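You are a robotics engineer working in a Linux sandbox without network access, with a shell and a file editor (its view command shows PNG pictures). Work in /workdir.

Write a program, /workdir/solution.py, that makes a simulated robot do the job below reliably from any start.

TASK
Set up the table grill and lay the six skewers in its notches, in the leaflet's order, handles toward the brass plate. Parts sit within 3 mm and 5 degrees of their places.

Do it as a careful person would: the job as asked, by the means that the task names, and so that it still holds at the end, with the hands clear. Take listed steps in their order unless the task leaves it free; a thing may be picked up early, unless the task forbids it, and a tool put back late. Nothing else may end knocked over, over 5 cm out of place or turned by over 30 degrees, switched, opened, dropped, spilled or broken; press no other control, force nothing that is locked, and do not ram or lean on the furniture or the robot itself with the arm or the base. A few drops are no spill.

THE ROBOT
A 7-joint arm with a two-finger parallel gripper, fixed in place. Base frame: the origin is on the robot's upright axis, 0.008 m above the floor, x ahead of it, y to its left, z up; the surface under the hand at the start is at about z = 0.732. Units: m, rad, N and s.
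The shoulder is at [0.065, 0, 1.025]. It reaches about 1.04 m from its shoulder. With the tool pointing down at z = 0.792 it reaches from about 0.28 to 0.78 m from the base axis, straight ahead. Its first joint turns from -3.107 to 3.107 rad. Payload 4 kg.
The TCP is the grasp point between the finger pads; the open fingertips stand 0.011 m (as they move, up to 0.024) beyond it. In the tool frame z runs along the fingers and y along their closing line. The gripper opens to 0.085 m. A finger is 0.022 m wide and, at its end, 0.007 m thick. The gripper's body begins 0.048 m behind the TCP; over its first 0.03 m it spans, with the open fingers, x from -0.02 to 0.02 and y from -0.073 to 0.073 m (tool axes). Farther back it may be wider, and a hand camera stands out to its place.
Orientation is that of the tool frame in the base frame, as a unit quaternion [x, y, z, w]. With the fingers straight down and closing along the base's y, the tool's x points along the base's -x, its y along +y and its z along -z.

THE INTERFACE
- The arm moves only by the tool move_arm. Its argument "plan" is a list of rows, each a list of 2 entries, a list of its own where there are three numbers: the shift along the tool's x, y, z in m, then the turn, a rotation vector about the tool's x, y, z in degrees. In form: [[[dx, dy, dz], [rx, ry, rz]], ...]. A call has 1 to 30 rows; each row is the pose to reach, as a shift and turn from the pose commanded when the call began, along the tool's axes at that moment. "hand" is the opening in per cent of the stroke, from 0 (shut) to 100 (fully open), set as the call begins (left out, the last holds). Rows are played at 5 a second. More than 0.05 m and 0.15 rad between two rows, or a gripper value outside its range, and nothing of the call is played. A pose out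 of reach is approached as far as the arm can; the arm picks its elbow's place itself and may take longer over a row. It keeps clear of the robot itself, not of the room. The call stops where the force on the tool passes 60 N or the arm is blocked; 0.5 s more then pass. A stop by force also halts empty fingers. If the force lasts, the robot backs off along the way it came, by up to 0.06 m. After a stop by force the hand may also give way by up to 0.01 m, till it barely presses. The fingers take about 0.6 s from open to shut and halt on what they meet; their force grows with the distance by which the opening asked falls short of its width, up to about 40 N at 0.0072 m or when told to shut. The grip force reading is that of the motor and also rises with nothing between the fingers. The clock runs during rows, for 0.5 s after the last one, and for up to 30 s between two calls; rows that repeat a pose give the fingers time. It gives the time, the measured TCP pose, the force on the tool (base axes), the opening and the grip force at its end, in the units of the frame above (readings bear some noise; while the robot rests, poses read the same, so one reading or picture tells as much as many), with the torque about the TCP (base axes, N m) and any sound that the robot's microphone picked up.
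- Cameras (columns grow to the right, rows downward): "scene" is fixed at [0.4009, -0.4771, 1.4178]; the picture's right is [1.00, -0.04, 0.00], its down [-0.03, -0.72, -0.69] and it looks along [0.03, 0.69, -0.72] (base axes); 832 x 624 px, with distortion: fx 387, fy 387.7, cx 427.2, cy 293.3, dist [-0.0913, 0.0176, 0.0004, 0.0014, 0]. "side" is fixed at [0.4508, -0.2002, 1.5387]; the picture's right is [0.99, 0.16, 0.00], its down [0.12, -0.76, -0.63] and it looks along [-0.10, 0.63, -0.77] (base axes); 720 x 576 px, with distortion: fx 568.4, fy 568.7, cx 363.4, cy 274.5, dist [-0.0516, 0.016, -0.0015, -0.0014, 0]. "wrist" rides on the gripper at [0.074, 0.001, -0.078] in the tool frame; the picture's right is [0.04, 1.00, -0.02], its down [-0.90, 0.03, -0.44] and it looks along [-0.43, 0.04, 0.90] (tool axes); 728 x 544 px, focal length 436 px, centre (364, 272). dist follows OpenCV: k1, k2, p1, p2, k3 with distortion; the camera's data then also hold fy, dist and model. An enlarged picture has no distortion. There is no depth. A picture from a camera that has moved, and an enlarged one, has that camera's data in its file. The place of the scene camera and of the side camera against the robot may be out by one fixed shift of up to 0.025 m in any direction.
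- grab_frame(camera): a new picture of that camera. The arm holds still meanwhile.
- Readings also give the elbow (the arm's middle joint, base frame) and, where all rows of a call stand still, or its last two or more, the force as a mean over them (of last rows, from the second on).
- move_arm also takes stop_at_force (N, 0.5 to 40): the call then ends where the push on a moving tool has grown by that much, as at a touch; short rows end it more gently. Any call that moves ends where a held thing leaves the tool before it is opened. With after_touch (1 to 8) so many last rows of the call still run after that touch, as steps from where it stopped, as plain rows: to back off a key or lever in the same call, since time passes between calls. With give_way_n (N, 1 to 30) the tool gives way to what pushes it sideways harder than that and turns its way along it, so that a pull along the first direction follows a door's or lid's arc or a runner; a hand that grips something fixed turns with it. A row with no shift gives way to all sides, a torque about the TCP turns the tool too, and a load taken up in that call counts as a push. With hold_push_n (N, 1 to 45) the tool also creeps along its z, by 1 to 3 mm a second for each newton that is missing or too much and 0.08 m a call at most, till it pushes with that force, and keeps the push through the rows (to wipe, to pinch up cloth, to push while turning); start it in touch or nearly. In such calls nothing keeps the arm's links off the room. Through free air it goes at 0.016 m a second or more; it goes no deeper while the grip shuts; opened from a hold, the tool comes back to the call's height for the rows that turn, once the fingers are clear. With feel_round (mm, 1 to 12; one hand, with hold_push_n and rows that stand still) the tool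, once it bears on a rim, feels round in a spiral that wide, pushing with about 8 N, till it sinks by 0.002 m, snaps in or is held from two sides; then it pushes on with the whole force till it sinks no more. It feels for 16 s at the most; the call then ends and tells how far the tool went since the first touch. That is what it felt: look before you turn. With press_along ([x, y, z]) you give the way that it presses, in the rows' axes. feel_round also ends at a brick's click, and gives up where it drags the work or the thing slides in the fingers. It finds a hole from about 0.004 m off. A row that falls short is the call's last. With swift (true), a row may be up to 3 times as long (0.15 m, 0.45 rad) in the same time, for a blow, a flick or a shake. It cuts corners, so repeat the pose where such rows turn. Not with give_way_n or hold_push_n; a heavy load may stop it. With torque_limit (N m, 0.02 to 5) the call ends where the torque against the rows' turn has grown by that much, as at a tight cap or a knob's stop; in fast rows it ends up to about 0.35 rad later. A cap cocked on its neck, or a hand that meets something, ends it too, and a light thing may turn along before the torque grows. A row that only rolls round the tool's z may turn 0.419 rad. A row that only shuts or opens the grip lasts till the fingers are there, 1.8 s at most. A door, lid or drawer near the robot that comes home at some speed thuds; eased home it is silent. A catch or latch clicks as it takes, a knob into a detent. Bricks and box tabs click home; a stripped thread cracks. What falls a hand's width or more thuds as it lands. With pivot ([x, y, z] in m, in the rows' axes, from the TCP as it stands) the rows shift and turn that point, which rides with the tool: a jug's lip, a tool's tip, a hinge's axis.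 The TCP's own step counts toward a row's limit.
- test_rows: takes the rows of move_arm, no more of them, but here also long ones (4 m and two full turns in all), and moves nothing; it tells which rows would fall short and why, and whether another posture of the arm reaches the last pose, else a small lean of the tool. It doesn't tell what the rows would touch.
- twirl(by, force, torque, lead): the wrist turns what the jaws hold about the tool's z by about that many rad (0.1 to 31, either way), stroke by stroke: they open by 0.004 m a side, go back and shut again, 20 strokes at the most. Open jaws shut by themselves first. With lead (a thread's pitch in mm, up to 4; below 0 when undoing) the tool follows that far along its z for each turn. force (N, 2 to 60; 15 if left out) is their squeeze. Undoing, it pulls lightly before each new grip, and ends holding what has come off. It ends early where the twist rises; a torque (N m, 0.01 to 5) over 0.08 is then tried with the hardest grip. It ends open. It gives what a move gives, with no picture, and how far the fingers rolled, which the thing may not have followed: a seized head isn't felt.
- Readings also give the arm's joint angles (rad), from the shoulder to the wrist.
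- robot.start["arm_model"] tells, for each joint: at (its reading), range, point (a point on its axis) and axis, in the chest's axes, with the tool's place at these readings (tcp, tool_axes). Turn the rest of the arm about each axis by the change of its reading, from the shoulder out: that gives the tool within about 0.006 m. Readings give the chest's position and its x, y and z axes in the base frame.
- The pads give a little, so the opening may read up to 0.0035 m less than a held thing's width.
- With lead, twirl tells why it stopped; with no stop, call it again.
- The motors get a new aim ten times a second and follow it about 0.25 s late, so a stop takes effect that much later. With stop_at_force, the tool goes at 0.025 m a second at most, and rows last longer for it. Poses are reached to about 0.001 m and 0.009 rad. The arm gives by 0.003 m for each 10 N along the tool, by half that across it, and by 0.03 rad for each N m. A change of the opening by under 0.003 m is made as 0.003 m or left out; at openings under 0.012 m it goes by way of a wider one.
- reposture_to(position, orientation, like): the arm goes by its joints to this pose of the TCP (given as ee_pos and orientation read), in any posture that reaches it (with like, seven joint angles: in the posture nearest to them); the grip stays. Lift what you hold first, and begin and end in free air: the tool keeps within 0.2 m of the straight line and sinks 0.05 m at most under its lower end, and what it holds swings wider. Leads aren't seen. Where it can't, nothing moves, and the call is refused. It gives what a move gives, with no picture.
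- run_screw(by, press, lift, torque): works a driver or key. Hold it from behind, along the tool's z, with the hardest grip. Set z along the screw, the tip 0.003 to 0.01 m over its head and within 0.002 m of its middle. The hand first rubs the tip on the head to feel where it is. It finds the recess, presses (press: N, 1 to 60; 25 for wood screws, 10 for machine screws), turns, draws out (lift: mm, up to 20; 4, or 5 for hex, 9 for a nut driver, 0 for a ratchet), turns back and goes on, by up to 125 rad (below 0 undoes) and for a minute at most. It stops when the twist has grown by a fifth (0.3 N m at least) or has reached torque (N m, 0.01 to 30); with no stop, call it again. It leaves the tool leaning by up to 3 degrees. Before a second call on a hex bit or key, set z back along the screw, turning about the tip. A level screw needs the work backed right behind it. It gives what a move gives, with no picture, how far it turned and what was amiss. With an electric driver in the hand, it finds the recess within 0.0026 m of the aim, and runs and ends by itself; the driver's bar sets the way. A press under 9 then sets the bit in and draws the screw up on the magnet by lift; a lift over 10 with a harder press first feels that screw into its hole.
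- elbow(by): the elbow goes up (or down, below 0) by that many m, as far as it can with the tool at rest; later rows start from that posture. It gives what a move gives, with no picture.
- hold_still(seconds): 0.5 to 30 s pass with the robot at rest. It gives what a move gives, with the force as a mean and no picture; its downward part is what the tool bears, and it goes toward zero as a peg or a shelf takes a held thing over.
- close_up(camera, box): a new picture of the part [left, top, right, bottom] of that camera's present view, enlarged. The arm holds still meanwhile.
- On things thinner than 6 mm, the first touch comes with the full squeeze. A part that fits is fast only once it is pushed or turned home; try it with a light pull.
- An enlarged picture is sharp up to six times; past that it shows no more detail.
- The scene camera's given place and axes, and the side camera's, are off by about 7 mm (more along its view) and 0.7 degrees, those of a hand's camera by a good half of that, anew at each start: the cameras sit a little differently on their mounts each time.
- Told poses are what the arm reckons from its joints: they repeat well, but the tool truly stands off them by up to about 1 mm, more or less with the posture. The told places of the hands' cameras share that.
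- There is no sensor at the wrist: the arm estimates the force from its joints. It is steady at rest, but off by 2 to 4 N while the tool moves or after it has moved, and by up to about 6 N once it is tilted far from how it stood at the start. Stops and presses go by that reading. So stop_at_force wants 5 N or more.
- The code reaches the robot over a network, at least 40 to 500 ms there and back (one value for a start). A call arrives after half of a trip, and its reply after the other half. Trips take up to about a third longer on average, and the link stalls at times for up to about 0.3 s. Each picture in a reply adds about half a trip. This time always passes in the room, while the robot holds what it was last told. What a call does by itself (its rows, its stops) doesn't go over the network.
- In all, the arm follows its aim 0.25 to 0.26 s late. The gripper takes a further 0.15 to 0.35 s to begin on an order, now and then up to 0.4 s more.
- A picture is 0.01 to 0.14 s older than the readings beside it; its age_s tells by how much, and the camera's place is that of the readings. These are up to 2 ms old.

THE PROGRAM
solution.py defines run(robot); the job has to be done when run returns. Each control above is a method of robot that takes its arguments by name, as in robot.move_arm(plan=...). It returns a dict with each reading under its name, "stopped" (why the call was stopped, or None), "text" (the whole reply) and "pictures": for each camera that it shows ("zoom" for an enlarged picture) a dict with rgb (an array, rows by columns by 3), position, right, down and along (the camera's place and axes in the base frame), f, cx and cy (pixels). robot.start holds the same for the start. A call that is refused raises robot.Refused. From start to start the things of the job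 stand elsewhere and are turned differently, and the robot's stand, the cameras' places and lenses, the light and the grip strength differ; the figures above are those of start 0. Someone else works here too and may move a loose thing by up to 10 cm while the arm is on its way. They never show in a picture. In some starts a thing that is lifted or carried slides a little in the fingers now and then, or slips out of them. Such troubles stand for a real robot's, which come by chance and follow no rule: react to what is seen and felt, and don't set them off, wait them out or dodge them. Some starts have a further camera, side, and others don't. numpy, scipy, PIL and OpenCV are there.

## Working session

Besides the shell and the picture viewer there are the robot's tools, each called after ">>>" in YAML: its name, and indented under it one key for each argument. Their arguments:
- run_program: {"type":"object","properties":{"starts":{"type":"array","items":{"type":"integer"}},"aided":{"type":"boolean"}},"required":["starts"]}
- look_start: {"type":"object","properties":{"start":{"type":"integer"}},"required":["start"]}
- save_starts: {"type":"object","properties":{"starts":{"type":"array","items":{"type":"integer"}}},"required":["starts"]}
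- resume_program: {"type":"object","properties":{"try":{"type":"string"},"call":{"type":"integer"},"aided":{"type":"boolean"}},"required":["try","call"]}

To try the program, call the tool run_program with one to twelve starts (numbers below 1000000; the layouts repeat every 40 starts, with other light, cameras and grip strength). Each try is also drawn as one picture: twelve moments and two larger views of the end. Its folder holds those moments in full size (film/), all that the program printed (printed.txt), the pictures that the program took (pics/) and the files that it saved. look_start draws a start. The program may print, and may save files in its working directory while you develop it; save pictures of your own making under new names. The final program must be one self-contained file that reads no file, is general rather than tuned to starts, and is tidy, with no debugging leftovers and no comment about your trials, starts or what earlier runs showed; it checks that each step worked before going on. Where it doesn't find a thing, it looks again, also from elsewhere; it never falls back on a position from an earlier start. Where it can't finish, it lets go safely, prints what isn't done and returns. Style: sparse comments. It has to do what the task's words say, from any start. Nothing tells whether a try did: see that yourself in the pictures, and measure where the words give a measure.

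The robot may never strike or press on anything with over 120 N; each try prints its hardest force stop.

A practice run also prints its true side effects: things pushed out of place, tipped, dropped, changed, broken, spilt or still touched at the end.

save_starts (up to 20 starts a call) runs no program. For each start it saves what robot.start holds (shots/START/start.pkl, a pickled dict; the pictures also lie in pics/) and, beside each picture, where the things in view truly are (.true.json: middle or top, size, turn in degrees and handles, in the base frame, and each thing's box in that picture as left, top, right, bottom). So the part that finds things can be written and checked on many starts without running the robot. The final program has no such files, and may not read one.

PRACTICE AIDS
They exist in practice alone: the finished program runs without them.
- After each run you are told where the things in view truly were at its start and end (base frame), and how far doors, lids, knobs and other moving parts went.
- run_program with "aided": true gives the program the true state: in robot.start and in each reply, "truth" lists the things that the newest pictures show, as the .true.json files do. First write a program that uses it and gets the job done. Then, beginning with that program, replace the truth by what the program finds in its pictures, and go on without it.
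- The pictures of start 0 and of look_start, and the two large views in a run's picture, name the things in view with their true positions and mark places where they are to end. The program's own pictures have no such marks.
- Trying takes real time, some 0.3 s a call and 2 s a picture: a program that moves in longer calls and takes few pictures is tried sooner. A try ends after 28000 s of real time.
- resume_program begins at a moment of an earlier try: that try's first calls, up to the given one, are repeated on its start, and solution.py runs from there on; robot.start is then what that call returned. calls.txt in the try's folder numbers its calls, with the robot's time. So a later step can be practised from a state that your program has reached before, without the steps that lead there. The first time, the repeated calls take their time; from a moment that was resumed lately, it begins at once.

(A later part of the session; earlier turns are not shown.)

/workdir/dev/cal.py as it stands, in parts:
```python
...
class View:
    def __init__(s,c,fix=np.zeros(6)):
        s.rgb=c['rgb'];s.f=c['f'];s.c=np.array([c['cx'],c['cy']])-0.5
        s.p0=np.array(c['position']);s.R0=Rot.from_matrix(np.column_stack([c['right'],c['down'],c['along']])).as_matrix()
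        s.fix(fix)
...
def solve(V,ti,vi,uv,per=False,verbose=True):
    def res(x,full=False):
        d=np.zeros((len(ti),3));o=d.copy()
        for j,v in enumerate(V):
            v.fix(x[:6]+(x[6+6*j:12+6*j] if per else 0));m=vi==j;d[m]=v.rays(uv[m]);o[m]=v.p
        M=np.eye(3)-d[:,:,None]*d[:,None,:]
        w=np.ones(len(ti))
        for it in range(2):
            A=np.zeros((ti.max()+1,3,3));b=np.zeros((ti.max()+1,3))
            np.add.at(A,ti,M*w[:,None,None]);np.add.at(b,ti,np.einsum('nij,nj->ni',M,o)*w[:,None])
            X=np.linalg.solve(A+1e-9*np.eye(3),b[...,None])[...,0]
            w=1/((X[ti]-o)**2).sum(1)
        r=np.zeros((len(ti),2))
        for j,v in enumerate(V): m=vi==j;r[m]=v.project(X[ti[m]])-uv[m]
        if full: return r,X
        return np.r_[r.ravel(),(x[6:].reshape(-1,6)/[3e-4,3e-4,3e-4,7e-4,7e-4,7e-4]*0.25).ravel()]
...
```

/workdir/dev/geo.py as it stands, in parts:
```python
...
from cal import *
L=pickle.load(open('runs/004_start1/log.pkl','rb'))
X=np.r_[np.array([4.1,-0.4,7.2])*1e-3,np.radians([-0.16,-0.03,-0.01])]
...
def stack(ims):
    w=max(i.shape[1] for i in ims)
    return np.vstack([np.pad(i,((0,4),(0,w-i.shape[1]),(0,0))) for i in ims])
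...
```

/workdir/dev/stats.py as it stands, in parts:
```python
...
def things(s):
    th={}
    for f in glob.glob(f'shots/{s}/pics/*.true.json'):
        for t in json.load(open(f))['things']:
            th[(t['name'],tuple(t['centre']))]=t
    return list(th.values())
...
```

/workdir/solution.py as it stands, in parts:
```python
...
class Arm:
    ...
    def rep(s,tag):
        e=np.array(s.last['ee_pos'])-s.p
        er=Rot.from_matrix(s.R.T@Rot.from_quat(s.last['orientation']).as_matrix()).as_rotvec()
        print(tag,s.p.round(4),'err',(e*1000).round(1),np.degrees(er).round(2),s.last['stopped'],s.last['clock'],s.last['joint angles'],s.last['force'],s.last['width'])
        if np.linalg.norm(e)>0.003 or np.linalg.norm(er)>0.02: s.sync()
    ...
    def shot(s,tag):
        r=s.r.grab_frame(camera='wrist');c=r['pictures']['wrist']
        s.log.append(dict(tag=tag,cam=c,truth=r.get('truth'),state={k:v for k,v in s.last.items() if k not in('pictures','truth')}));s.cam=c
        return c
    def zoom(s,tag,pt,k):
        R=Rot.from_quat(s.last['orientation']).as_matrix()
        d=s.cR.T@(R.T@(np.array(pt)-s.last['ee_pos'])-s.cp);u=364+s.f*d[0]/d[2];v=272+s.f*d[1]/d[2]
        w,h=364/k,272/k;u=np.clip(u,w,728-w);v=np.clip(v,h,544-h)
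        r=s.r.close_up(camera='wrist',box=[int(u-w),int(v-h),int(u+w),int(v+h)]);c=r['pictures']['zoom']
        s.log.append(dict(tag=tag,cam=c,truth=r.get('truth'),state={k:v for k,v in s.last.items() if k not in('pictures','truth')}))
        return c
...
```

```bash
cd /workdir
cat > src/00_head.py <<'E'
"""Set up the table grill: two baskets, two rails, then six skewers in the leaflet's order."""
import itertools

import cv2
import numpy as np
from scipy import fft, ndimage
from scipy.optimize import least_squares
from scipy.sparse import coo_matrix
from scipy.sparse.csgraph import connected_components
from scipy.spatial.transform import Rotation

MM = 0.001
DEG = np.pi / 180
UP = np.array([0.0, 0.0, 1.0])


class Trouble(Exception):
    """A step did not work out."""


# ---------------------------------------------------------------- poses (4 x 4 matrices)

def wrap(angle):
    return (angle + np.pi) % (2 * np.pi) - np.pi


def unit(v):
    return v / np.maximum(np.linalg.norm(v, axis=-1, keepdims=True), 1e-12)


def heading(angle):
    return np.array([np.cos(angle), np.sin(angle), 0.0])


def frame(shift=(0, 0, 0), turn=(0, 0, 0)):
    pose = np.eye(4)
    pose[:3, :3] = Rotation.from_rotvec(turn).as_matrix()
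    pose[:3, 3] = shift
    return pose


def inverse(pose):
    return np.linalg.inv(pose)


def apply(pose, points):
    return np.asarray(points, float) @ pose[:3, :3].T + pose[:3, 3]


def turn_of(pose):
    return Rotation.from_matrix(pose[:3, :3]).as_rotvec()


def yaw_of(pose):
    return np.arctan2(pose[1, 0], pose[0, 0])


def raised(pose, height):
    return frame(UP * height) @ pose


def apart(a, b):
    """Distance and angle between two poses."""
    step = inverse(a) @ b
    return np.linalg.norm(step[:3, 3]), np.linalg.norm(turn_of(step))


HALF_TURN = frame(turn=UP * np.pi)

E
cat > src/10_shapes.py <<'E'

# ---------------------------------------------------------------- the parts, in mm at nominal size

RIM, FLOOR, PIN_TOP = 76.0, 29.0, 87.0
PIN_X, PIN_Y, BAY_X = 121.5, 56.7, 65.6
RAIL_TOP, NOTCH_FLOOR, NOTCH_PITCH = 26.0, 16.0, 40.0
BASKET_RIM, TAB_TOP = 27.7, 49.5
FOOD_R, HANDLE_R, ROD_R = 10.5, 5.9, 1.6


def edge(a, b, count, weight=1.0, ridge=0, radius=0.0):
    """Samples on a straight edge; with a radius, on the outline of a rod round it."""
    a, b = np.array(a, float), np.array(b, float)
    along = (np.arange(count)[:, None] + 0.5) / count
    return np.c_[a + along * (b - a), np.tile([*unit(b - a), weight, ridge, radius], (count, 1))]


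def arc(centre, radius, degrees, weight=1.0):
    return np.array([[*(centre + radius * heading(a * DEG)), *heading((a + 90) * DEG), weight, 0, 0]
                     for a in degrees])


def mirrored(edges):
    return np.vstack([np.vstack(edges) * [x, y, 1, x, y, 1, 1, 1, 1] for x in (1, -1) for y in (1, -1)])


class Shape:
    """Edges seen from above, boxes of known tone (x0, x1, half width, sign) and solid boxes."""

    def __init__(self, name, edges, levels, tone, patches, solids, turns):
        self.name, self.levels, self.tone, self.patches, self.turns = name, levels, tone, patches, turns
        self.points, self.tangents = edges[:, :3] * MM, edges[:, 3:6]
        self.weights, self.ridge, self.radius = edges[:, 6], edges[:, 7] > 0, edges[:, 8] * MM
        self.solids = np.array(solids, float) * MM


def grill_shape():
    edges = [edge((0, 63.4, RIM), (132, 63.4, RIM), 20), edge((134, 32, RIM), (134, 62, RIM), 8),
             edge((134, 0, RIM), (134, 28, RIM), 4, 0.3), edge((0, 50, RIM), (126, 50, RIM), 12, 0.5),
             edge((128.4, 0, RIM), (128.4, 48, RIM), 8, 0.5), edge((149.6, 0, 67), (149.6, 28, 67), 6),
             edge((140, 29.8, 67), (148, 29.8, 67), 2),
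             arc(np.array([PIN_X, PIN_Y, PIN_TOP - 0.4]), 2.8, range(0, 360, 45), 0.5)]
    return Shape("grill", mirrored(edges), (RIM, 67), "dark", [(-130, 130, 60, 1), (-150, 150, 85, -1)],
                 [((-134, -64, 0), (134, 64, RIM + RAIL_TOP)), ((-150, -30, 55), (150, 30, 67))], 180)


def basket_shape():
    edges = [edge((0, 46.8, BASKET_RIM), (55, 46.8, BASKET_RIM), 12, ridge=1),
             edge((59.8, 0, BASKET_RIM), (59.8, 42, BASKET_RIM), 10, ridge=1),
             edge((0, 12, TAB_TOP - 1), (5, 12, TAB_TOP - 1), 2, 0.4),
             edge((7, 0, TAB_TOP - 1), (7, 10, TAB_TOP - 1), 3, 0.4)]
    return Shape("basket", mirrored(edges), (BASKET_RIM, TAB_TOP - 1), "dark",
                 [(-56, 56, 43, 1), (-78, 78, 65, -1)],
                 [((-61, -48, 0), (61, 48, 28)), ((-7, -12, 0), (7, 12, 50))], 180)


def rail_shape():
    top, low = RAIL_TOP, NOTCH_FLOOR
    edges = [arc(np.array([PIN_X, 0, low]), 3.5, range(15, 150, 30)), edge((131, 0, low), (131, 6, low), 3, 1.5),
             edge((119, 7, low), (130, 7, low), 3)]
    for i in range(4):
        a = max(0.0, (i - 0.5) * NOTCH_PITCH + 5.8)
        b = min(113.0, (i + 0.5) * NOTCH_PITCH - 5.8)
        edges += [edge((a + 0.5, 7, top), (b - 0.5, 7, top), int((b - a) / 4.5))]
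        edges += [edge((x, 0, top), (x, 6, top), 2) for x in (a, b) if x]
    return Shape("rail", mirrored(edges), (top, low), "grey", [(-113, 113, 6, 1), (-113, 113, 16, -1)],
                 [((-131, -7, 0), (131, 7, top))], 180)


def skewer_shape():
    """The origin is the middle of the food; x runs from the handle to the tip."""
    edges = []
    for a, b, radius, count, weight in ((-120, -88, HANDLE_R, 10, 1), (-73, -43, ROD_R, 6, 0.6),
                                        (-34, 34, FOOD_R, 16, 0.6), (43, 68, ROD_R, 5, 0.5)):
        edges += [edge((a, 0, 0), (b, 0, 0), count, weight, radius=side * radius) for side in (1, -1)]
    edges += [edge((-126.4, -2.5, 0), (-126.4, 2.5, 0), 4, 1.5)]
    for side in (1, -1):
        edges += [edge((-75.6, side * 1.2, 0), (-75.6, side * 3.2, 0), 2, 1.5)]
        edges += [edge((x, side * 2.5, 0), (x, side * 5.5, 0), 2) for x in (-38.8, 38.8)]
    return Shape("skewer", np.vstack(edges), (0,), "food", [(-36, 36, 8, 1), (-50, 50, 19, -1)],
                 [((-39, -11, -11), (39, 11, 11)), ((-126, -6, -6), (-76, 6, 6)), ((-76, -2, -2), (76, 2, 2))], 360)


GRILL, BASKET, RAIL, SKEWER = grill_shape(), basket_shape(), rail_shape(), skewer_shape()


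class Thing:
    def __init__(self, shape, pose, scale, support=0.0, seen=0.0, kind=None):
        self.shape, self.pose, self.scale = shape, pose, scale
        self.support, self.seen, self.kind = support, seen, kind or shape.name

    @property
    def place(self):
        return self.pose[:3, 3]

    def at(self, pose):
        return Thing(self.shape, pose, self.scale, self.support, self.seen, self.kind)

    def point(self, millimetres):
        return apply(self.pose, np.asarray(millimetres) * MM * self.scale)

    def distance(self, points):
        """How far points are from this thing's solid boxes; negative inside."""
        local = apply(inverse(self.pose), points)[..., None, :]
        low, high = self.shape.solids[:, 0] * self.scale, self.shape.solids[:, 1] * self.scale
        gap = np.maximum(low - local, local - high)
        return (np.linalg.norm(np.maximum(gap, 0), axis=-1) + np.minimum(gap.max(-1), 0)).min(-1)

E
cat > src/20_vision.py <<'E'

# ---------------------------------------------------------------- pictures

STROKE = 0.085


def fingertip(opening):
    """How far the fingertips stand beyond the TCP."""
    return np.sqrt(0.0575 ** 2 - (opening / 2 - 0.0056) ** 2) - 0.033


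def finger_hulls(opening):
    """Corners of the convex pieces of both fingers, in tool axes."""
    half, tip = opening / 2, fingertip(opening)
    pad = [(0.012, half - 0.0005, tip + 0.001), (0.012, half + 0.009, tip + 0.001),
           (0.012, half - 0.0005, tip - 0.04), (0.012, half + 0.016, tip - 0.04)]
    knuckle = [(0.014, half + 0.002, tip - 0.036), (0.014, half + 0.018, tip - 0.034),
               (0.015, half + 0.033, tip - 0.047), (0.015, 0.063 + half / 4, -0.062 - half / 2),
               (0.021, half + 0.001, tip - 0.042), (0.021, 0.004, -0.08)]
    return [np.array([(sx * x, sy * y, z) for x, y, z in piece for sx in (1, -1)])
            for piece in (pad, knuckle) for sy in (1, -1)]


def sample(image, pixels):
    flat = np.nan_to_num(pixels.reshape(len(pixels), -1, 2)).clip(-1e4, 1e4).astype(np.float32)
    values = cv2.remap(image, flat, None, cv2.INTER_LINEAR, borderMode=cv2.BORDER_REPLICATE)
    return values.reshape(pixels.shape[:-1] + image.shape[2:])


def camera_pose(picture):
    axes = np.column_stack([picture["right"], picture["down"], picture["along"]])
    return frame(picture["position"], Rotation.from_matrix(axes).as_rotvec())


class View:
    """A wrist picture. Its tones are log brightness, red over green, and green over blue."""

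    def __init__(self, picture, tool, opening, correction):
        self.rgb, self.f = np.asarray(picture["rgb"]), picture["f"]
        self.centre = np.array([picture["cx"], picture["cy"]]) - 0.5
        self.told, self.tool, self.opening = camera_pose(picture), tool, opening
        logs = np.log(self.rgb.astype(np.float32) + 12)
        self.tones = logs @ np.float32([[1 / 3, 1, 0], [1 / 3, -1, 1], [1 / 3, 0, -1]])
        self.correct(correction)

    def correct(self, correction):
        self.pose = self.told if correction is None else self.told @ correction
        self.clear = np.zeros(self.rgb.shape[:2], np.float32)
        self.clear[4:-4, 4:-4] = 1
        for hull in finger_hulls(self.opening):
            self.hide(apply(self.tool, hull), 45 if correction is None else 7)

    def hide(self, corners, border=7):
        outline = cv2.convexHull(self.project(corners).clip(-5000, 5000).astype(np.int32))
        cv2.fillConvexPoly(self.clear, outline, 0)
        cv2.polylines(self.clear, [outline], True, 0, border)

    def project(self, points):
        local = (points - self.pose[:3, 3]) @ self.pose[:3, :3]
        return local[..., :2] / np.maximum(local[..., 2:], 0.005) * self.f + self.centre

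    def rays(self, pixels):
        return unit(np.c_[(pixels - self.centre) / self.f, np.ones(len(pixels))] @ self.pose[:3, :3].T)

    def shows(self, points):
        return sample(self.clear, self.project(points)) > 0.99


def feature_tracks(views):
    """SIFT points seen in three views or more: their track, view and pixel."""
    sift = cv2.SIFT_create(1500, 3, 0.02, 10, 1.6, True)
    pixels, codes = [], []
    for view in views:
        keys, code = sift.detectAndCompute(cv2.cvtColor(view.rgb, cv2.COLOR_RGB2GRAY), view.clear.astype(np.uint8))
        pixels.append(np.array([key.pt for key in keys]).reshape(-1, 2))
        codes.append(np.sqrt(code / code.sum(1, keepdims=True)) if len(keys) > 2 else None)
    first = np.cumsum([0] + [len(p) for p in pixels])
    links = [np.zeros((2, 0), int)]
    for i, j in itertools.combinations([i for i, code in enumerate(codes) if code is not None], 2):
        alike = codes[i] @ codes[j].T
        best, top = alike.argmax(1), np.partition(alike, -2, axis=1)
        a = np.flatnonzero((alike.argmax(0)[best] == np.arange(len(best))) & (1 - top[:, -1] < 0.7 * (1 - top[:, -2])))
        b = best[a]
        ray_a, ray_b = views[i].rays(pixels[i][a]), views[j].rays(pixels[j][b])
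        base, across = views[j].pose[:3, 3] - views[i].pose[:3, 3], np.cross(ray_a, ray_b)
        depth = (np.cross(base, ray_b) * across).sum(1) / ((across ** 2).sum(1) + 1e-12)
        meet = (np.abs(unit(across) @ base) < 0.03) & (depth > 0.15) & (depth < 1.2)
        links.append(np.array([a[meet] + first[i], b[meet] + first[j]]))
    links = np.hstack(links)
    count, track = connected_components(coo_matrix((np.ones(links.shape[1]), tuple(links)), (first[-1],) * 2), False)
    which = np.repeat(np.arange(len(views)), np.diff(first))
    table = np.zeros((count, len(views)), int)
    np.add.at(table, (track, which), 1)
    good = ((table.max(1) == 1) & (table.sum(1) >= 3))[track]
    return track[good], which[good], np.vstack(pixels)[good]


def calibrate(views):
    """How the camera truly sits against its told place, and the points that showed it."""
    track, which, pixels = feature_tracks(views)
    slopes = (pixels - np.array([v.centre for v in views])[which]) / views[0].f
    told = np.array([v.told for v in views])

    def triangulate(x):
        cameras = (told @ frame(x[:3], x[3:]))[which]
        axes, eye = cameras[:, :3, :3], cameras[:, :3, 3]
        ray = unit(np.einsum("nij,nj->ni", axes, np.c_[slopes, np.ones(len(slopes))]))
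        weight = np.ones(len(ray))
        for _ in range(2):
            flat = (np.eye(3) - ray[:, :, None] * ray[:, None, :]) * weight[:, None, None]
            left, right = np.zeros((track.max() + 1, 3, 3)), np.zeros((track.max() + 1, 3, 1))
            np.add.at(left, track, flat)
            np.add.at(right, track, flat @ eye[..., None])
            points = np.linalg.solve(left + 1e-9 * np.eye(3), right)[..., 0]
            weight = 1 / ((points[track] - eye) ** 2).sum(1)
        local = np.einsum("nij,ni->nj", axes, points[track] - eye)
        return points, (local[:, :2] / local[:, 2:] - slopes) * views[0].f

    x = np.zeros(6)
    for spread in (4.0, 1.0, 0.45, 0.35):
        kept, track = np.unique(track, return_inverse=True)
        if len(kept) < 25:
            raise Trouble("too few landmarks to calibrate the hand camera")
        x = least_squares(lambda x: triangulate(x)[1].ravel(), x, loss="cauchy", f_scale=spread,
                          x_scale=MM, max_nfev=15).x
        points, errors = triangulate(x)
        worst = np.zeros(len(points))
        np.maximum.at(worst, track, np.linalg.norm(errors, axis=1))
        keep = worst[track] < 3 * spread
        track, which, slopes = track[keep], which[keep], slopes[keep]
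    return frame(x[:3], x[3:]), points[worst < 1]


# ---------------------------------------------------------------- fitting a shape to the edges in pictures

EDGE_GAIN = {"skewer": (0.6, 1.5, 1.5)}


def match_edges(view, thing, reach):
    """For each edge sample: its place, the picture's normal there, how far off the edge is, how clear it is."""
    shape, eye = thing.shape, view.pose[:3, 3]
    points = apply(thing.pose, shape.points * thing.scale)
    tangents = shape.tangents @ thing.pose[:3, :3].T
    points = points + unit(np.cross(tangents, points - eye)) * (shape.radius * thing.scale)[:, None]
    pixels = view.project(points)
    along = unit(view.project(points + tangents * MM) - pixels)
    normal = along[:, ::-1] * [1, -1]
    per_pixel = np.maximum((points - eye) @ view.pose[:3, 2], 0.03) / view.f
    shown = sample(view.clear, pixels) > 0.99
    span = np.clip(reach / per_pixel, 1.5, 40)[:, None]
    steps = np.arange(-2 * int(span.max()) - 10, 2 * int(span.max()) + 11) / 2
    line = pixels[:, None] + steps[:, None] * normal[:, None]
    profile = np.mean([sample(view.tones, line + along[:, None] * side) for side in (-2, -1, 0, 1, 2)], axis=0)
    slope = ndimage.gaussian_filter1d(profile, 1.7, axis=1, order=1) * EDGE_GAIN.get(shape.name, (1, 1.3, 1.3))
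    strength = 2 * np.linalg.norm(slope, axis=2)
    if shape.ridge.any():
        width = np.clip(1.6 * MM / np.median(per_pixel), 2, 8)
        bright = profile[shape.ridge, :, 0]
        crest = ndimage.gaussian_filter1d(bright, width, axis=1) - ndimage.gaussian_filter1d(bright, 1.6 * width, axis=1)
        strength[shape.ridge] = np.maximum(crest, 0)
    peak = (strength >= np.roll(strength, 1, 1)) & (strength > np.roll(strength, -1, 1)) & (np.abs(steps) <= span)
    merit = (peak & (sample(view.clear, line) > 0.99)) * strength / (strength + 0.08) * np.exp(-0.8 * (steps / span) ** 2)
    rows, best = np.arange(len(points)), merit.argmax(1).clip(1, len(steps) - 2)
    a, b, c = (strength[rows, best + i] for i in (-1, 0, 1))
    offset = (steps[best] + np.clip(0.25 * (a - c) / np.minimum(a - 2 * b + c, -1e-9), -0.5, 0.5)) * per_pixel
    clarity = b * b / (b * b + 0.03 ** 2) * (merit[rows, best] > 0) * shown
    direction = np.c_[normal, -((pixels - view.centre) * normal).sum(1) / view.f] @ view.pose[:3, :3].T
    return points, direction, offset, clarity, shown, np.hypot(0.5 * per_pixel, 0.25 * MM)


def fit(views, guess, leeway, reach=4 * MM):
    """Refine a thing's pose. Leeway: its x, y, z (mm), turns about them (degrees) and size (per cent)."""
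    leeway = np.maximum(np.array(leeway) * [MM, MM, MM, DEG, DEG, DEG, 0.01], 1e-7)
    thing, change, weights = guess.at(guess.pose), np.zeros(7), guess.shape.weights
    for span in [reach, *np.geomspace(reach, MM, 5)]:
        matches = [match_edges(view, thing, span) for view in views]
        points, direction, offset, clarity, shown, noise = (np.concatenate(part) for part in zip(*matches))
        local, direction = apply(inverse(thing.pose), points), direction @ thing.pose[:3, :3]
        jacobian = np.c_[direction, np.cross(local, direction), (local * direction).sum(1)]
        share, step = np.tile(weights, len(views)), np.zeros(7)
        for soft in (span, span / 2, span / 4, span / 4):
            miss = offset - jacobian @ step
            weight = 0.25 * share * clarity / noise ** 2 / (1 + miss ** 2 / (soft ** 2 + noise ** 2)) ** 2
            step = np.linalg.solve(jacobian.T @ (jacobian * weight[:, None]) + np.diag(leeway ** -2),
                                   jacobian.T @ (weight * offset) - change / leeway ** 2)
        change += step
        thing.pose, thing.scale = thing.pose @ frame(step[:3], step[3:6]), thing.scale * (1 + step[6])
    agree = clarity * np.exp(-0.5 * ((offset - jacobian @ step) / (2 * noise)) ** 2)
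    thing.support = (share * agree).sum() / max((share * shown).sum(), 1e-9)
    thing.seen = (weights * shown.reshape(len(views), -1).any(0)).sum() / weights.sum()
    return thing

E
cat > src/30_detect.py <<'E'

# ---------------------------------------------------------------- searching a picture for a shape

FLAT = (20, 20, 0, 0, 0, 10, 0)


class Palette:
    """The tones of white and of the table top under this light."""

    def __init__(self, views, table):
        grid = np.stack(np.meshgrid(*[np.arange(-1, 1, 0.008)] * 2, [table]), -1).reshape(-1, 1, 3)
        grid = grid[np.abs(np.hypot(grid[:, 0, 0], grid[:, 0, 1]) - 0.62) < 0.2][::2]
        tones = np.vstack([sample(cv2.blur(v.tones, (5, 5)), v.project(grid))[v.shows(grid)] for v in views])
        tones = tones[tones[:, 0] < np.log(250)]
        bright = tones[tones[:, 0] > np.percentile(tones[:, 0], 75)]
        warmth = bright[:, 1:].sum(1)
        self.white = np.median(bright[warmth <= np.percentile(warmth, 30)], axis=0)
        warm = (tones - self.white)[:, 1:].sum(1) > 0.25
        self.wood = np.median(tones[warm] if warm.any() else tones, axis=0)

    def likeness(self, tone, tones):
        colour, wood = (tones - self.white)[..., 1:], (self.wood - self.white)[1:]
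        if tone == "food":
            beyond = colour - np.clip(colour @ wood / (wood @ wood), 0, 1)[..., None] * wood
            return np.clip(np.linalg.norm(beyond, axis=-1) / 0.25 - 0.3, 0, 1)
        grey = np.clip(1.5 - 1.6 * np.linalg.norm(colour, axis=-1) / np.linalg.norm(wood), 0, 1)
        return grey if tone == "grey" else grey * np.clip((self.wood[0] + 0.35 - tones[..., 0]) / 0.35, 0, 1)

    def food(self, view, points):
        """Which food shows at these points, by the vote of their hues."""
        colour = (sample(cv2.blur(view.tones, (3, 3)), view.project(points)) - self.white)[view.shows(points), 1:]
        hue = np.arctan2(colour[:, 1], colour[:, 0])[np.linalg.norm(colour, axis=1) > 0.25] / DEG
        votes = {"mince": np.sum((hue > -25) & (hue < 38)), "chicken": np.sum((hue > 48) & (hue < 95)),
                 "pepper": np.sum(hue > 105)}
        kind = max(votes, key=votes.get)
        return kind if votes[kind] > 0.3 * max(len(colour), 10) else None


def plane_maps(view, palette, tone, grid):
    """Edge directions (as doubled angles) and a tone on a grid of points, at half the grid's resolution."""
    pixels = view.project(grid)
    tones = cv2.GaussianBlur(sample(view.tones, pixels), (0, 0), 0.8)
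    shown = cv2.erode(sample(view.clear, pixels), np.ones((3, 3)))
    dx, dy = (cv2.Sobel(tones, -1, i, 1 - i, scale=1 / 8) for i in (1, 0))
    power = (dx * dx + dy * dy).sum(2) + 0.05 ** 2
    maps = [(dx * dx - dy * dy).sum(2) / power, 2 * (dx * dy).sum(2) / power, palette.likeness(tone, tones) - 0.3]
    return [cv2.GaussianBlur((m * shown).astype(np.float32), (0, 0), 1.2)[::2, ::2] for m in maps]


def templates(shape, scale, yaw, cell, size):
    """The counterparts of plane_maps for each level of a shape, wrapped round the origin."""
    spin = frame(turn=UP * yaw)[:2, :2]

    def stamp(points, values):
        image = np.zeros(size, np.float32)
        at = np.round(points @ spin.T * scale / cell).astype(int)
        np.add.at(image, (at[:, 1] % size[0], at[:, 0] % size[1]), values)
        return image

    doubled = 2 * (np.arctan2(shape.tangents[:, 1], shape.tangents[:, 0]) + yaw) + np.pi
    on_level = [np.abs(shape.points[:, 2] - level * MM) < 0.1 * MM for level in shape.levels]
    weights = shape.weights / shape.weights[np.any(on_level, axis=0)].sum()
    images = [stamp(shape.points[on, :2], (weights * wave(doubled))[on]) for on in on_level for wave in (np.cos, np.sin)]
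    pitch = 0.7 * cell / scale / MM
    spots = np.stack(np.meshgrid(np.arange(-160, 160, pitch), np.arange(-90, 90, pitch)), -1).reshape(-1, 2)
    sign = np.zeros(len(spots))
    for low, high, half, value in shape.patches[::-1]:
        sign[(spots[:, 0] > low) & (spots[:, 0] < high) & (np.abs(spots[:, 1]) < half)] = value
    values = 0.4 * ((sign > 0) / (sign > 0).sum() - (sign < 0) / (sign < 0).sum())
    return images + [stamp(spots[sign != 0] * MM, values[sign != 0])]


def search(view, palette, shape, plane, scales, count, radius=0.6, cell=2.5 * MM, yaws=None):
    """The likeliest poses of a shape that lies on a plane, within a radius of the plane's origin."""
    coarse = np.stack(np.meshgrid(*[np.linspace(-radius, radius, 41)] * 2, [0]), -1)[:, :, 0]
    shown = coarse[view.shows(apply(plane, coarse))]
    if len(shown) < 20:
        return []
    low, high = shown.min(0) - radius / 20, shown.max(0) + radius / 20
    xs, ys = (np.arange(low[i], high[i], cell / 2) for i in (0, 1))
    layers = [plane_maps(view, palette, shape.tone,
                         apply(plane, np.stack(np.meshgrid(xs, ys, [level * MM * np.mean(scales)]), -1)[:, :, 0]))
              for level in shape.levels]
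    maps = [m for layer in layers for m in layer[:2]] + [layers[0][2]]
    rows, cols = maps[0].shape
    size = [fft.next_fast_len(n + int(0.16 * max(scales) / cell), True) for n in (rows, cols)]
    spectra = fft.rfft2(np.array(maps), size)
    options = list(itertools.product(scales, np.arange(0, shape.turns, 3) * DEG if yaws is None else yaws))
    best, choice = np.full((rows, cols), -1.0), np.zeros((rows, cols), int)
    for i, (scale, yaw) in enumerate(options):
        pattern = fft.rfft2(np.array(templates(shape, scale, yaw, cell, size)))
        score = fft.irfft2((spectra * pattern.conj()).sum(0), size)[:rows, :cols]
        choice[score > best] = i
        best = np.maximum(best, score)
    peaks = np.argwhere(best == ndimage.maximum_filter(best, 9))
    found = []
    for row, col in sorted(peaks, key=lambda at: -best[at[0], at[1]])[:count]:
        scale, yaw = options[choice[row, col]]
        found.append(Thing(shape, plane @ frame((xs[2 * col], ys[2 * row], 0), UP * yaw), scale, best[row, col]))
    return found


FOOD_SPOTS = np.array([(x, y, 5) for x in range(-32, 33, 2) for y in (-4, 0, 4)])

E
cat > dev/t_det.py <<'E'
import sys,pickle,time,json;sys.path.insert(0,'dev')
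for f in ('00_head','10_shapes','20_vision','30_detect'): exec(open(f'src/{f}.py').read())
from stats import things
def truth_things(T):
    g=[t for t in T if t['name']=='table grill'][0];k=g['size'][0]/0.3;z=g['foot_top_z'][0];out=[]
    for t in T:
        n=t['name']
        sh=GRILL if n=='table grill' else BASKET if 'basket' in n else RAIL if 'rail' in n else SKEWER if 'skewer' in n else None
        if sh is None: continue
        if sh is SKEWER: P=frame(t['centre'],UP*(t['yaw']+90)*DEG)@frame((0.0252*k,0,0))
        else: P=frame([*t['centre'][:2],t['foot_top_z'][0]],UP*t['yaw']*DEG)
        out.append(Thing(sh,P,k,kind=n.split()[0] if sh is SKEWER else None))
    return out,k,z
if __name__=='__main__':
  for s in map(int,sys.argv[1:]):
    d=pickle.load(open(f'shots/{s}/start.pkl','rb'));TT,k,z=truth_things(things(s))
    v=View(d['pictures']['wrist'],frame(d['ee_pos'],Rotation.from_quat(d['orientation']).as_rotvec()),d['width'],None)
    pal=Palette([v],z);print('start',s,pal.white.round(2),pal.wood.round(2))
    for sh in (GRILL,BASKET,RAIL,SKEWER):
        t0=time.time()
        F=search(v,pal,sh,frame([d['ee_pos'][0]+0.15,d['ee_pos'][1],z+(0.014 if sh is SKEWER else 0)]),[k],8 if sh is SKEWER else 3)
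        o=''
        for f in F:
            g=fit([v],f,(20,20,0,0,0,10,2))
            t=min([t for t in TT if t.shape is sh],key=lambda t:np.linalg.norm(t.place-g.place))
            ok=np.linalg.norm(t.place-g.place)<0.018 and abs(wrap((yaw_of(t.pose)-yaw_of(g.pose))*360/sh.turns))<0.2
            kd=pal.food(v,g.point(FOOD_SPOTS)) if sh is SKEWER else ''
            o+=' %s%.2f/%.2f/%.1f%s'%('+' if ok else 'x',f.support,g.support,g.seen,'' if sh is not SKEWER else ('' if kd==t.kind and ok else '('+str(kd)[0]+')'))
        print('  ',sh.name,sum(v.shows(apply(t.pose,t.shape.points*k)).mean()>0.75 for t in TT if t.shape is sh),o,'%.1fs'%(time.time()-t0))
E
python3 dev/t_det.py 2 3 4 5 7 8 9
```

```text
start 2 [ 5.37 -0.03  0.08] [4.6  0.23 0.25]
   grill 1  +0.62/0.83/0.8 x0.57/0.64/0.8 x0.47/0.56/0.8 0.6s
   basket 1  +0.85/0.92/0.8 x0.56/0.57/0.7 x0.55/0.56/0.8 0.4s
   rail 2  +0.63/0.94/1.0 +0.59/0.87/1.0 x0.54/0.57/1.0 0.4s
   skewer 2  +0.57/0.38/0.8 x0.51/0.46/1.0(N) x0.51/0.45/1.0(c) +0.50/0.31/1.0 x0.50/0.47/1.0(c) x0.50/0.25/1.0(N) x0.49/0.50/1.0(N) x0.49/0.21/1.0(N) 0.4s
start 3 [ 5.39 -0.02 -0.  ] [4.64 0.27 0.16]
   grill 0  x0.34/0.37/1.0 x0.32/0.36/0.6 x0.31/0.65/0.5 0.5s
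   basket 1  +1.01/0.94/1.0 x0.46/0.42/1.0 x0.45/0.46/1.0 0.5s
   rail 1  +0.58/0.62/1.0 x0.51/0.70/0.8 x0.48/0.55/1.0 0.4s
   skewer 3  +0.61/0.39/1.0 x0.54/0.42/0.9(c) x0.52/0.40/1.0(c) x0.51/0.29/1.0(N) x0.50/0.20/1.0(N) +0.50/0.80/1.0 x0.50/0.30/1.0(N) x0.49/0.27/1.0(N) 0.5s
start 4 [ 5.45 -0.03  0.06] [4.64 0.25 0.26]
   grill 1  +0.67/0.83/0.9 x0.45/0.54/0.9 x0.45/0.52/1.0 0.5s
   basket 1  +0.92/0.96/0.9 x0.64/0.50/1.0 x0.62/0.58/1.0 0.5s
   rail 2  +0.70/0.88/1.0 +0.62/0.82/1.0 x0.57/0.56/1.0 0.4s
   skewer 4  +0.59/0.72/0.8 +0.59/0.51/1.0 x0.58/0.28/1.0(c) +0.58/0.65/1.0 x0.56/0.34/1.0(c) x0.51/0.46/1.0(N) +0.50/0.51/1.0 x0.50/0.37/1.0(N) 0.5s
start 5 [5.28 0.11 0.05] [4.54 0.3  0.32]
   grill 1  +0.56/0.74/0.9 x0.40/0.41/0.9 x0.38/0.41/0.9 0.6s
   basket 1  +1.09/0.95/1.0 x0.57/0.43/1.0 x0.56/0.30/1.0 0.5s
   rail 1  +0.59/0.68/1.0 x0.53/0.45/1.0 x0.47/0.47/1.0 0.5s
   skewer 1  +0.58/0.48/1.0 x0.57/0.15/0.9(N) x0.55/0.14/1.0(N) x0.52/0.23/1.0(N) x0.51/0.35/0.9(N) x0.50/0.28/0.9(c) x0.50/0.31/0.9(c) x0.49/0.49/1.0(N) 0.5s
start 7 [4.81 0.   0.03] [4.47 0.21 0.21]
   grill 0  +0.47/0.89/0.5 x0.43/0.63/0.5 x0.43/0.61/0.6 0.7s
   basket 1  +1.08/0.95/1.0 x0.60/0.48/1.0 x0.54/0.39/1.0 0.6s
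   rail 0  +0.57/0.86/0.7 x0.53/0.57/0.9 +0.46/0.79/0.7 0.6s
   skewer 2  +0.62/0.71/1.0 x0.56/0.29/1.0(N) x0.53/0.38/1.0(N) x0.53/0.38/1.0(N) x0.53/0.36/1.0(N) x0.52/0.30/1.0(N) x0.51/0.36/1.0(N) x0.49/0.19/0.9(N) 0.6s
start 8 [ 5.3   0.01 -0.  ] [4.44 0.23 0.28]
   grill 1  +0.45/0.66/0.9 x0.33/0.52/1.0 x0.31/0.33/0.9 0.6s
   basket 1  +1.04/0.95/1.0 x0.48/0.63/0.9 x0.44/0.39/1.0 0.5s
   rail 2  +0.57/0.69/1.0 x0.54/0.56/1.0 x0.50/0.63/1.0 0.6s
   skewer 2  x0.57/0.49/0.9(N) x0.57/0.52/1.0(N) x0.56/0.51/1.0(N) x0.54/0.37/1.0(c) x0.54/0.46/1.0(c) x0.53/0.49/1.0(N) x0.53/0.44/1.0(N) x0.51/0.36/1.0(N) 0.6s
start 9 [ 5.34 -0.02  0.04] [4.6  0.22 0.33]
   grill 1  +0.61/0.79/0.8 x0.37/0.40/1.0 x0.34/0.44/1.0 0.7s
   basket 1  +1.00/0.90/1.0 x0.57/0.46/1.0 x0.57/0.51/1.0 0.7s
   rail 2  +0.76/0.80/1.0 +0.56/0.77/1.0 x0.54/0.54/1.0 0.6s
   skewer 5  +0.71/0.62/0.9 +0.68/0.82/1.0 +0.55/0.59/1.0 +0.54/0.47/1.0 x0.53/0.51/1.0(N) x0.51/0.40/1.0(c) x0.51/0.47/1.0(N) x0.50/0.35/1.0(N) 0.7s
```

```bash
cd /workdir && df -h . | tail -1 && cat > src/40_arm.py <<'E'

# ---------------------------------------------------------------- the arm

DOWN = np.diag([1.0, -1.0, -1.0, 1.0])


class Slipped(Trouble):
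    """The held thing has left the fingers."""


def split(pose):
    """A tool's orientation as a yaw, and a lean about a level axis that turns with the yaw."""
    upright = pose @ DOWN
    _, _, z, w = Rotation.from_matrix(upright[:3, :3]).as_quat()
    yaw = 2 * np.arctan2(z, w)
    return yaw, turn_of(frame(turn=-UP * yaw) @ upright)


class Arm:
    def __init__(self, robot):
        self.robot, self.correction = robot, None
        start, model = robot.start, robot.start["arm_model"]
        joints = np.array(model["point"])
        self.shoulder = np.array(start["chest position"]) + [*joints[0, :2], joints[1, 2]]
        self.reach = np.linalg.norm(joints[3] - joints[1]) + np.linalg.norm(joints[5] - joints[3]) - 0.015
        self.hand_length = np.linalg.norm(model["tcp"] - joints[5])
        self.note(start)
        self.aim = self.pose
        self.mount = inverse(self.pose) @ camera_pose(start["pictures"]["wrist"])

    def note(self, reply):
        self.pose = frame(reply["ee_pos"], Rotation.from_quat(reply["orientation"]).as_rotvec())
        self.opening, self.joints, self.reply = reply["width"], reply["joint angles"], reply

    def look(self):
        picture = self.robot.grab_frame(camera="wrist")["pictures"]["wrist"]
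        return View(picture, self.pose, self.opening, self.correction)

    def polar(self, point):
        x, y = (point - self.shoulder)[:2]
        return np.hypot(x, y), np.arctan2(y, x)

    def wrist(self, pose):
        return pose[:3, 3] - self.hand_length * pose[:3, 2]

    def spare_reach(self, pose):
        return self.reach - np.linalg.norm(self.wrist(pose) - self.shoulder)

    def twist(self, pose):
        """About what the last joint reads at this pose: nought with the camera on the far side."""
        return wrap(split(pose)[0] - self.polar(self.wrist(pose))[1])

    def facing(self, point, twist, lean):
        """A tool orientation for working at a point, with the fingers leaning away from the robot."""
        azimuth = self.polar(point)[1]
        return frame(turn=heading(azimuth - np.pi / 2) * lean) @ frame(turn=UP * (azimuth + twist)) @ DOWN

    def with_camera_at(self, eye, orientation):
        return self.within_reach(frame(eye - (orientation @ self.mount)[:3, 3]) @ orientation)

    def within_reach(self, pose):
        radius, azimuth = self.polar(self.wrist(pose))
        most = np.sqrt(max(self.reach ** 2 - (self.wrist(pose) - self.shoulder)[2] ** 2, 0.01))
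        return frame(heading(azimuth) * min(0, most - radius)) @ pose

    def play(self, poses, **options):
        """Run through these poses; tells why the arm stopped, if it did."""
        for first in range(0, len(poses), 30):
            chunk = poses[first:first + 30]
            steps = [inverse(self.aim) @ pose for pose in chunk]
            self.note(self.robot.move_arm(plan=[[s[:3, 3].tolist(), (turn_of(s) / DEG).tolist()] for s in steps],
                                          **options))
            shift, turn = apart(self.pose, chunk[-1])
            stopped = self.reply["stopped"]
            self.aim = self.pose if stopped or shift > 4 * MM or turn > 1.5 * DEG else chunk[-1]
            if stopped:
                return stopped
        return None

    @staticmethod
    def line(start, end, stride=0.035, swing=0.12):
        shift, turn = apart(start, end)
        count = max(1, int(np.ceil(max(shift / stride, turn / swing))))
        step = inverse(start) @ end
        return [start @ frame(step[:3, 3] * i / count, turn_of(step) * i / count) for i in range(1, count + 1)]

    def move(self, target, stride=0.035, **options):
        return self.play(self.line(self.aim, target, stride), **options)

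    def travel(self, target, height, radius):
        """Go up to a height, draw in to a radius, swing round the base, and come down on the target."""
        def state(pose, twist):
            distance, azimuth = self.polar(pose[:3, 3])
            yaw, lean = split(pose)
            return np.array([distance, azimuth, pose[2, 3], twist + wrap(yaw - azimuth - twist), *lean])

        def pose_at(s):
            place = [*(self.shoulder + s[0] * heading(s[1]))[:2], s[2]]
            return self.within_reach(frame(place, UP * (s[1] + s[3])) @ frame(turn=s[4:]) @ DOWN)

        start = state(self.aim, self.joints[6] + wrap(self.twist(self.aim) - self.joints[6]))
        end = state(target, self.twist(target))
        if abs(end[3] - start[3]) > 340 * DEG and abs(self.twist(target)) > 172 * DEG:
            end[3] = start[3] + wrap(end[3] - start[3])
        corners = [start, start.copy(), start.copy(), end.copy(), end.copy(), end]
        for corner in corners[1:5]:
            corner[2] = max(corner[2], height)
        if abs(end[3] - start[3]) > 30 * DEG or abs(end[1] - start[1]) > 10 * DEG:
            for corner in corners[2:4]:
                corner[0] = min(corner[0], radius + 0.7 * (corner[2] - height))
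        poses = [self.aim]
        for a, b in zip(corners, corners[1:]):
            count = int(np.ceil(np.linalg.norm((b - a) / [0.035, 0.06, 0.035, 0.115, 0.1, 0.1, 0.1]) - 1e-6))
            for i in range(1, count + 1):
                poses += self.line(poses[-1], pose_at(a + (b - a) * i / count), 0.048, 0.145)
        poses += self.line(poses[-1], target)
        return self.play(poses[1:])

    def settle(self, target, points, tolerance, tries):
        """Correct the aim until these points, fixed to the tool, stand where the target puts them."""
        for _ in range(tries):
            if np.linalg.norm((apply(self.pose, points) - apply(target, points))[:, :2], axis=1).max() < tolerance:
                break
            error = inverse(self.pose) @ target
            stopped = self.move(self.aim @ frame(0.7 * error[:3, 3], 0.7 * turn_of(error)))
            if stopped:
                return stopped
        return None

    def grip(self, opening):
        self.play([self.aim], hand=float(np.clip(100 * opening / STROKE, 0, 100)))

    def unfold(self):
        """Take an elbow-up posture that leaves the last joint half a turn each way."""
        azimuth = self.polar(self.pose[:3, 3])[1]
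        for radius, rise in ((0.48, 0.15), (0.42, 0.2), (0.55, 0.12)):
            place = self.shoulder + radius * heading(azimuth) + rise * UP
            target = frame(place) @ self.facing(place, 0, 20 * DEG)
            try:
                self.note(self.robot.reposture_to(position=place.tolist(), like=[azimuth, 0.2, 0, 1.3, 0, 1.2, 0],
                                                  orientation=Rotation.from_matrix(target[:3, :3]).as_quat().tolist()))
            except self.robot.Refused:
                continue
            self.aim = self.pose if self.reply["stopped"] else target
            return
        raise Trouble("the arm found no way into its working posture")

E
cat > dev/wrap.py <<'E'


# ---- dev wrapper
import pickle as _pickle, time as _time, sys as _sys
_run = run
class _Log:
    def __init__(s, robot):
        s._r = robot; s.start = robot.start; s.Refused = robot.Refused; s.log = []; s.n = 0
        s._add('start', {}, robot.start)
    def _add(s, name, kw, r):
        f = _sys._getframe(2); st = []
        while f and f.f_code.co_name != 'run': st.append(f.f_code.co_name); f = f.f_back
        e = {k: v for k, v in r.items() if k != 'pictures'}
        e['pictures'] = {k: {a: b for a, b in v.items() if a != 'rgb'} for k, v in r.get('pictures', {}).items()}
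        s.log.append(dict(name=name, kw=kw, reply=e, stack=[x for x in st[::-1] if x[0] != '<'], n=s.n, t=_time.time()))
        if r.get('stopped') and 'stop_at_force' not in kw: print('  [%d] STOP' % s.n, r['stopped'], s.log[-1]['stack'][-4:])
        if 'sound' in r.get('text', '') or 'heard' in r.get('text', ''): print('  [%d]' % s.n, [l for l in r['text'].split('\n') if 'sound' in l or 'heard' in l])
    def __getattr__(s, name):
        def call(**kw):
            s.n += 1
            r = getattr(s._r, name)(**kw); s._add(name, kw, r); return r
        return call
def dbg(*a): print('  [%d]' % _L.n, *a)
def run(robot):
    global _L
    _L = _Log(robot); t = _time.time(); c = _time.process_time()
    np.set_printoptions(suppress=True, linewidth=200)
    try: _run(_L)
    finally:
        _pickle.dump(_L.log, open('log.pkl', 'wb'))
        print('real %.0f s, cpu %.0f s' % (_time.time() - t, _time.process_time() - c))
E
cat > dev/lib.py <<'E'
import sys,pickle,time,json,glob,os
for f in sorted(glob.glob('/workdir/src/*.py')): exec(compile(open(f).read(),f,'exec'))
np.set_printoptions(suppress=True,linewidth=200)
def dbg(*a): print(*a)
def truth_things(T,k=None):
    out=[]
    for t in T or []:
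        n=t['name']
        sh=GRILL if n=='table grill' else BASKET if 'basket' in n else RAIL if 'rail' in n else SKEWER if 'skewer' in n else None
        if sh is None: continue
        if sh is SKEWER: P=frame(t['centre'],UP*(t['yaw']+90)*DEG)@frame((0.0252*k,0,0))
        else: P=frame([*t['centre'][:2],t['foot_top_z'][0]],UP*t['yaw']*DEG)
        out.append(Thing(sh,P,k,kind=n.split()[0] if sh is SKEWER else None));out[-1].tilt=t['tilt'];out[-1].raw=t
    return out
class Run:
    def __init__(s,d):
        if not os.path.isdir(str(d)): d=glob.glob('/workdir/runs/%03d_*'%int(d))[0]
        s.d=d;s.log=pickle.load(open(d+'/log.pkl','rb'))
        files=sorted(f for f in glob.glob(d+'/pics/*.png') if not os.path.basename(f).startswith('000'))
        s.shots={};st=None;s.k=s.z=None
        for e in s.log:
            if 'ee_pos' in e['reply']: st=e['reply']
            for t in e['reply'].get('truth') or []:
                if t['name']=='table grill' and s.k is None: s.k=t['size'][0]/0.3;s.z=t['foot_top_z'][0]
            if e['name'] in('grab_frame','close_up'):
                s.shots[e['n']]=dict(e,state=st,file=files[len(s.shots)] if len(s.shots)<len(files) else None)
        s.corr=None
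        if os.path.exists(d+'/corr.npy'): s.corr=np.load(d+'/corr.npy')
    def view(s,n,corr=True):
        e=s.shots[n];p=dict(list(e['reply']['pictures'].values())[0]);p['rgb']=cv2.imread(e['file'])[:,:,::-1].copy();st=e['state']
        v=View(p,frame(st['ee_pos'],Rotation.from_quat(st['orientation']).as_rotvec()),st['width'],s.corr if corr else None);v.n=n
        return v
    def truth(s,n): return truth_things(s.log[[e['n'] for e in s.log].index(n)]['reply'].get('truth'),s.k)
    def where(s,name): return [n for n,e in s.shots.items() if name in e['stack']]
def draw(v,things,zoom=1,mask=True,crop=None,gamma=0.75):
    im=(255*(v.rgb[:,:,::-1]/255)**gamma).astype(np.uint8)
    if mask: cv2.drawContours(im,cv2.findContours(v.clear.astype(np.uint8),cv2.RETR_LIST,cv2.CHAIN_APPROX_SIMPLE)[0],-1,(255,128,0),1)
    im=cv2.resize(im,None,fx=zoom,fy=zoom,interpolation=cv2.INTER_CUBIC)
    for j,t in enumerate(things):
        P=apply(t.pose,t.shape.points*t.scale);T=t.shape.tangents@t.pose[:3,:3].T
        P=P+unit(np.cross(T,P-v.pose[:3,3]))*(t.shape.radius*t.scale)[:,None]
        for u in (v.project(P)+0.5)*zoom-0.5:
            if np.abs(u).max()<1e4: cv2.circle(im,tuple(np.round(u*16).astype(int)),16,[(0,255,0),(0,0,255),(255,0,255),(0,255,255)][j%4],-1,cv2.LINE_AA,4)
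    if crop is not None:
        u=(v.project(crop[0])*zoom).astype(int);w,h=crop[1:]
        x=np.clip(u[0]-w//2,0,im.shape[1]-w);y=np.clip(u[1]-h//2,0,im.shape[0]-h);im=im[y:y+h,x:x+w].copy()
    cv2.putText(im,str(getattr(v,'n','')),(5,22),0,0.7,(0,255,255),2)
    return im
def sheet(ims,cols,w=None,out='/workdir/view/a.jpg'):
    if w: ims=[cv2.resize(i,(w,w*i.shape[0]//i.shape[1]),interpolation=cv2.INTER_AREA) for i in ims]
    ims=list(ims)
    while len(ims)%cols: ims.append(ims[0]*0)
    cv2.imwrite(out,np.vstack([np.hstack(ims[i:i+cols]) for i in range(0,len(ims),cols)]))
def err(a,t):
    d=inverse(t.pose)@a.pose;y=wrap(yaw_of(d)*360/a.shape.turns)*a.shape.turns/360
    return np.r_[d[:3,3]*1e3,y/DEG]
E
cat > dev/collect.py <<'E'

def run(robot):
    arm=Arm(robot);T=robot.start['truth']
    g=[t for t in T if t['name']=='table grill'][0];c=np.array(g['centre']);z=g['foot_top_z'][0];c[2]=z
    arm.unfold();print(arm.joints,arm.reply['clock'])
    r,az=arm.polar(c)
    def survey():
        for d in (-28,0,28):
            e=arm.shoulder+(r-0.04)*heading(az+d*DEG);e[2]=z+0.52
            arm.travel(arm.with_camera_at(e,arm.facing(e,0,20*DEG)),z+0.2,r);arm.look()
    def calib():
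        for tw,lean,off in ((150,15,(-0.17,0.05,0.32)),(90,0,(0.0,0.1,0.33)),(0,30,(0.04,0,0.33)),(0,5,(0.07,0,0.30)),(-90,0,(0.0,-0.1,0.33)),(-150,25,(-0.12,-0.13,0.32))):
            e=c+off[0]*heading(az)+off[1]*heading(az+np.pi/2)+UP*off[2]
            t=arm.with_camera_at(e,arm.facing(c,tw*DEG,lean*DEG))
            arm.travel(t,z+0.2,r);arm.look()
            if apart(t,arm.pose)[0]>0.002: print('short',tw,apart(t,arm.pose),arm.joints)
    def close():
        for nm in ('notched rail','mince skewer','chicken skewer','pepper skewer'):
            t=[t for t in T if t['name']==nm][0];p=np.array(t['centre'])
            arm.travel(arm.with_camera_at(p+UP*0.27,arm.facing(p,0,(15 if 'rail' in nm else 20)*DEG)),z+0.2,r);arm.look()
    survey();calib();close();print(arm.joints)
E
cat src/[0-4]*.py dev/collect.py dev/wrap.py > solution.py
```

```text
/dev/vda        252G  1.7G   80G   3% /
```

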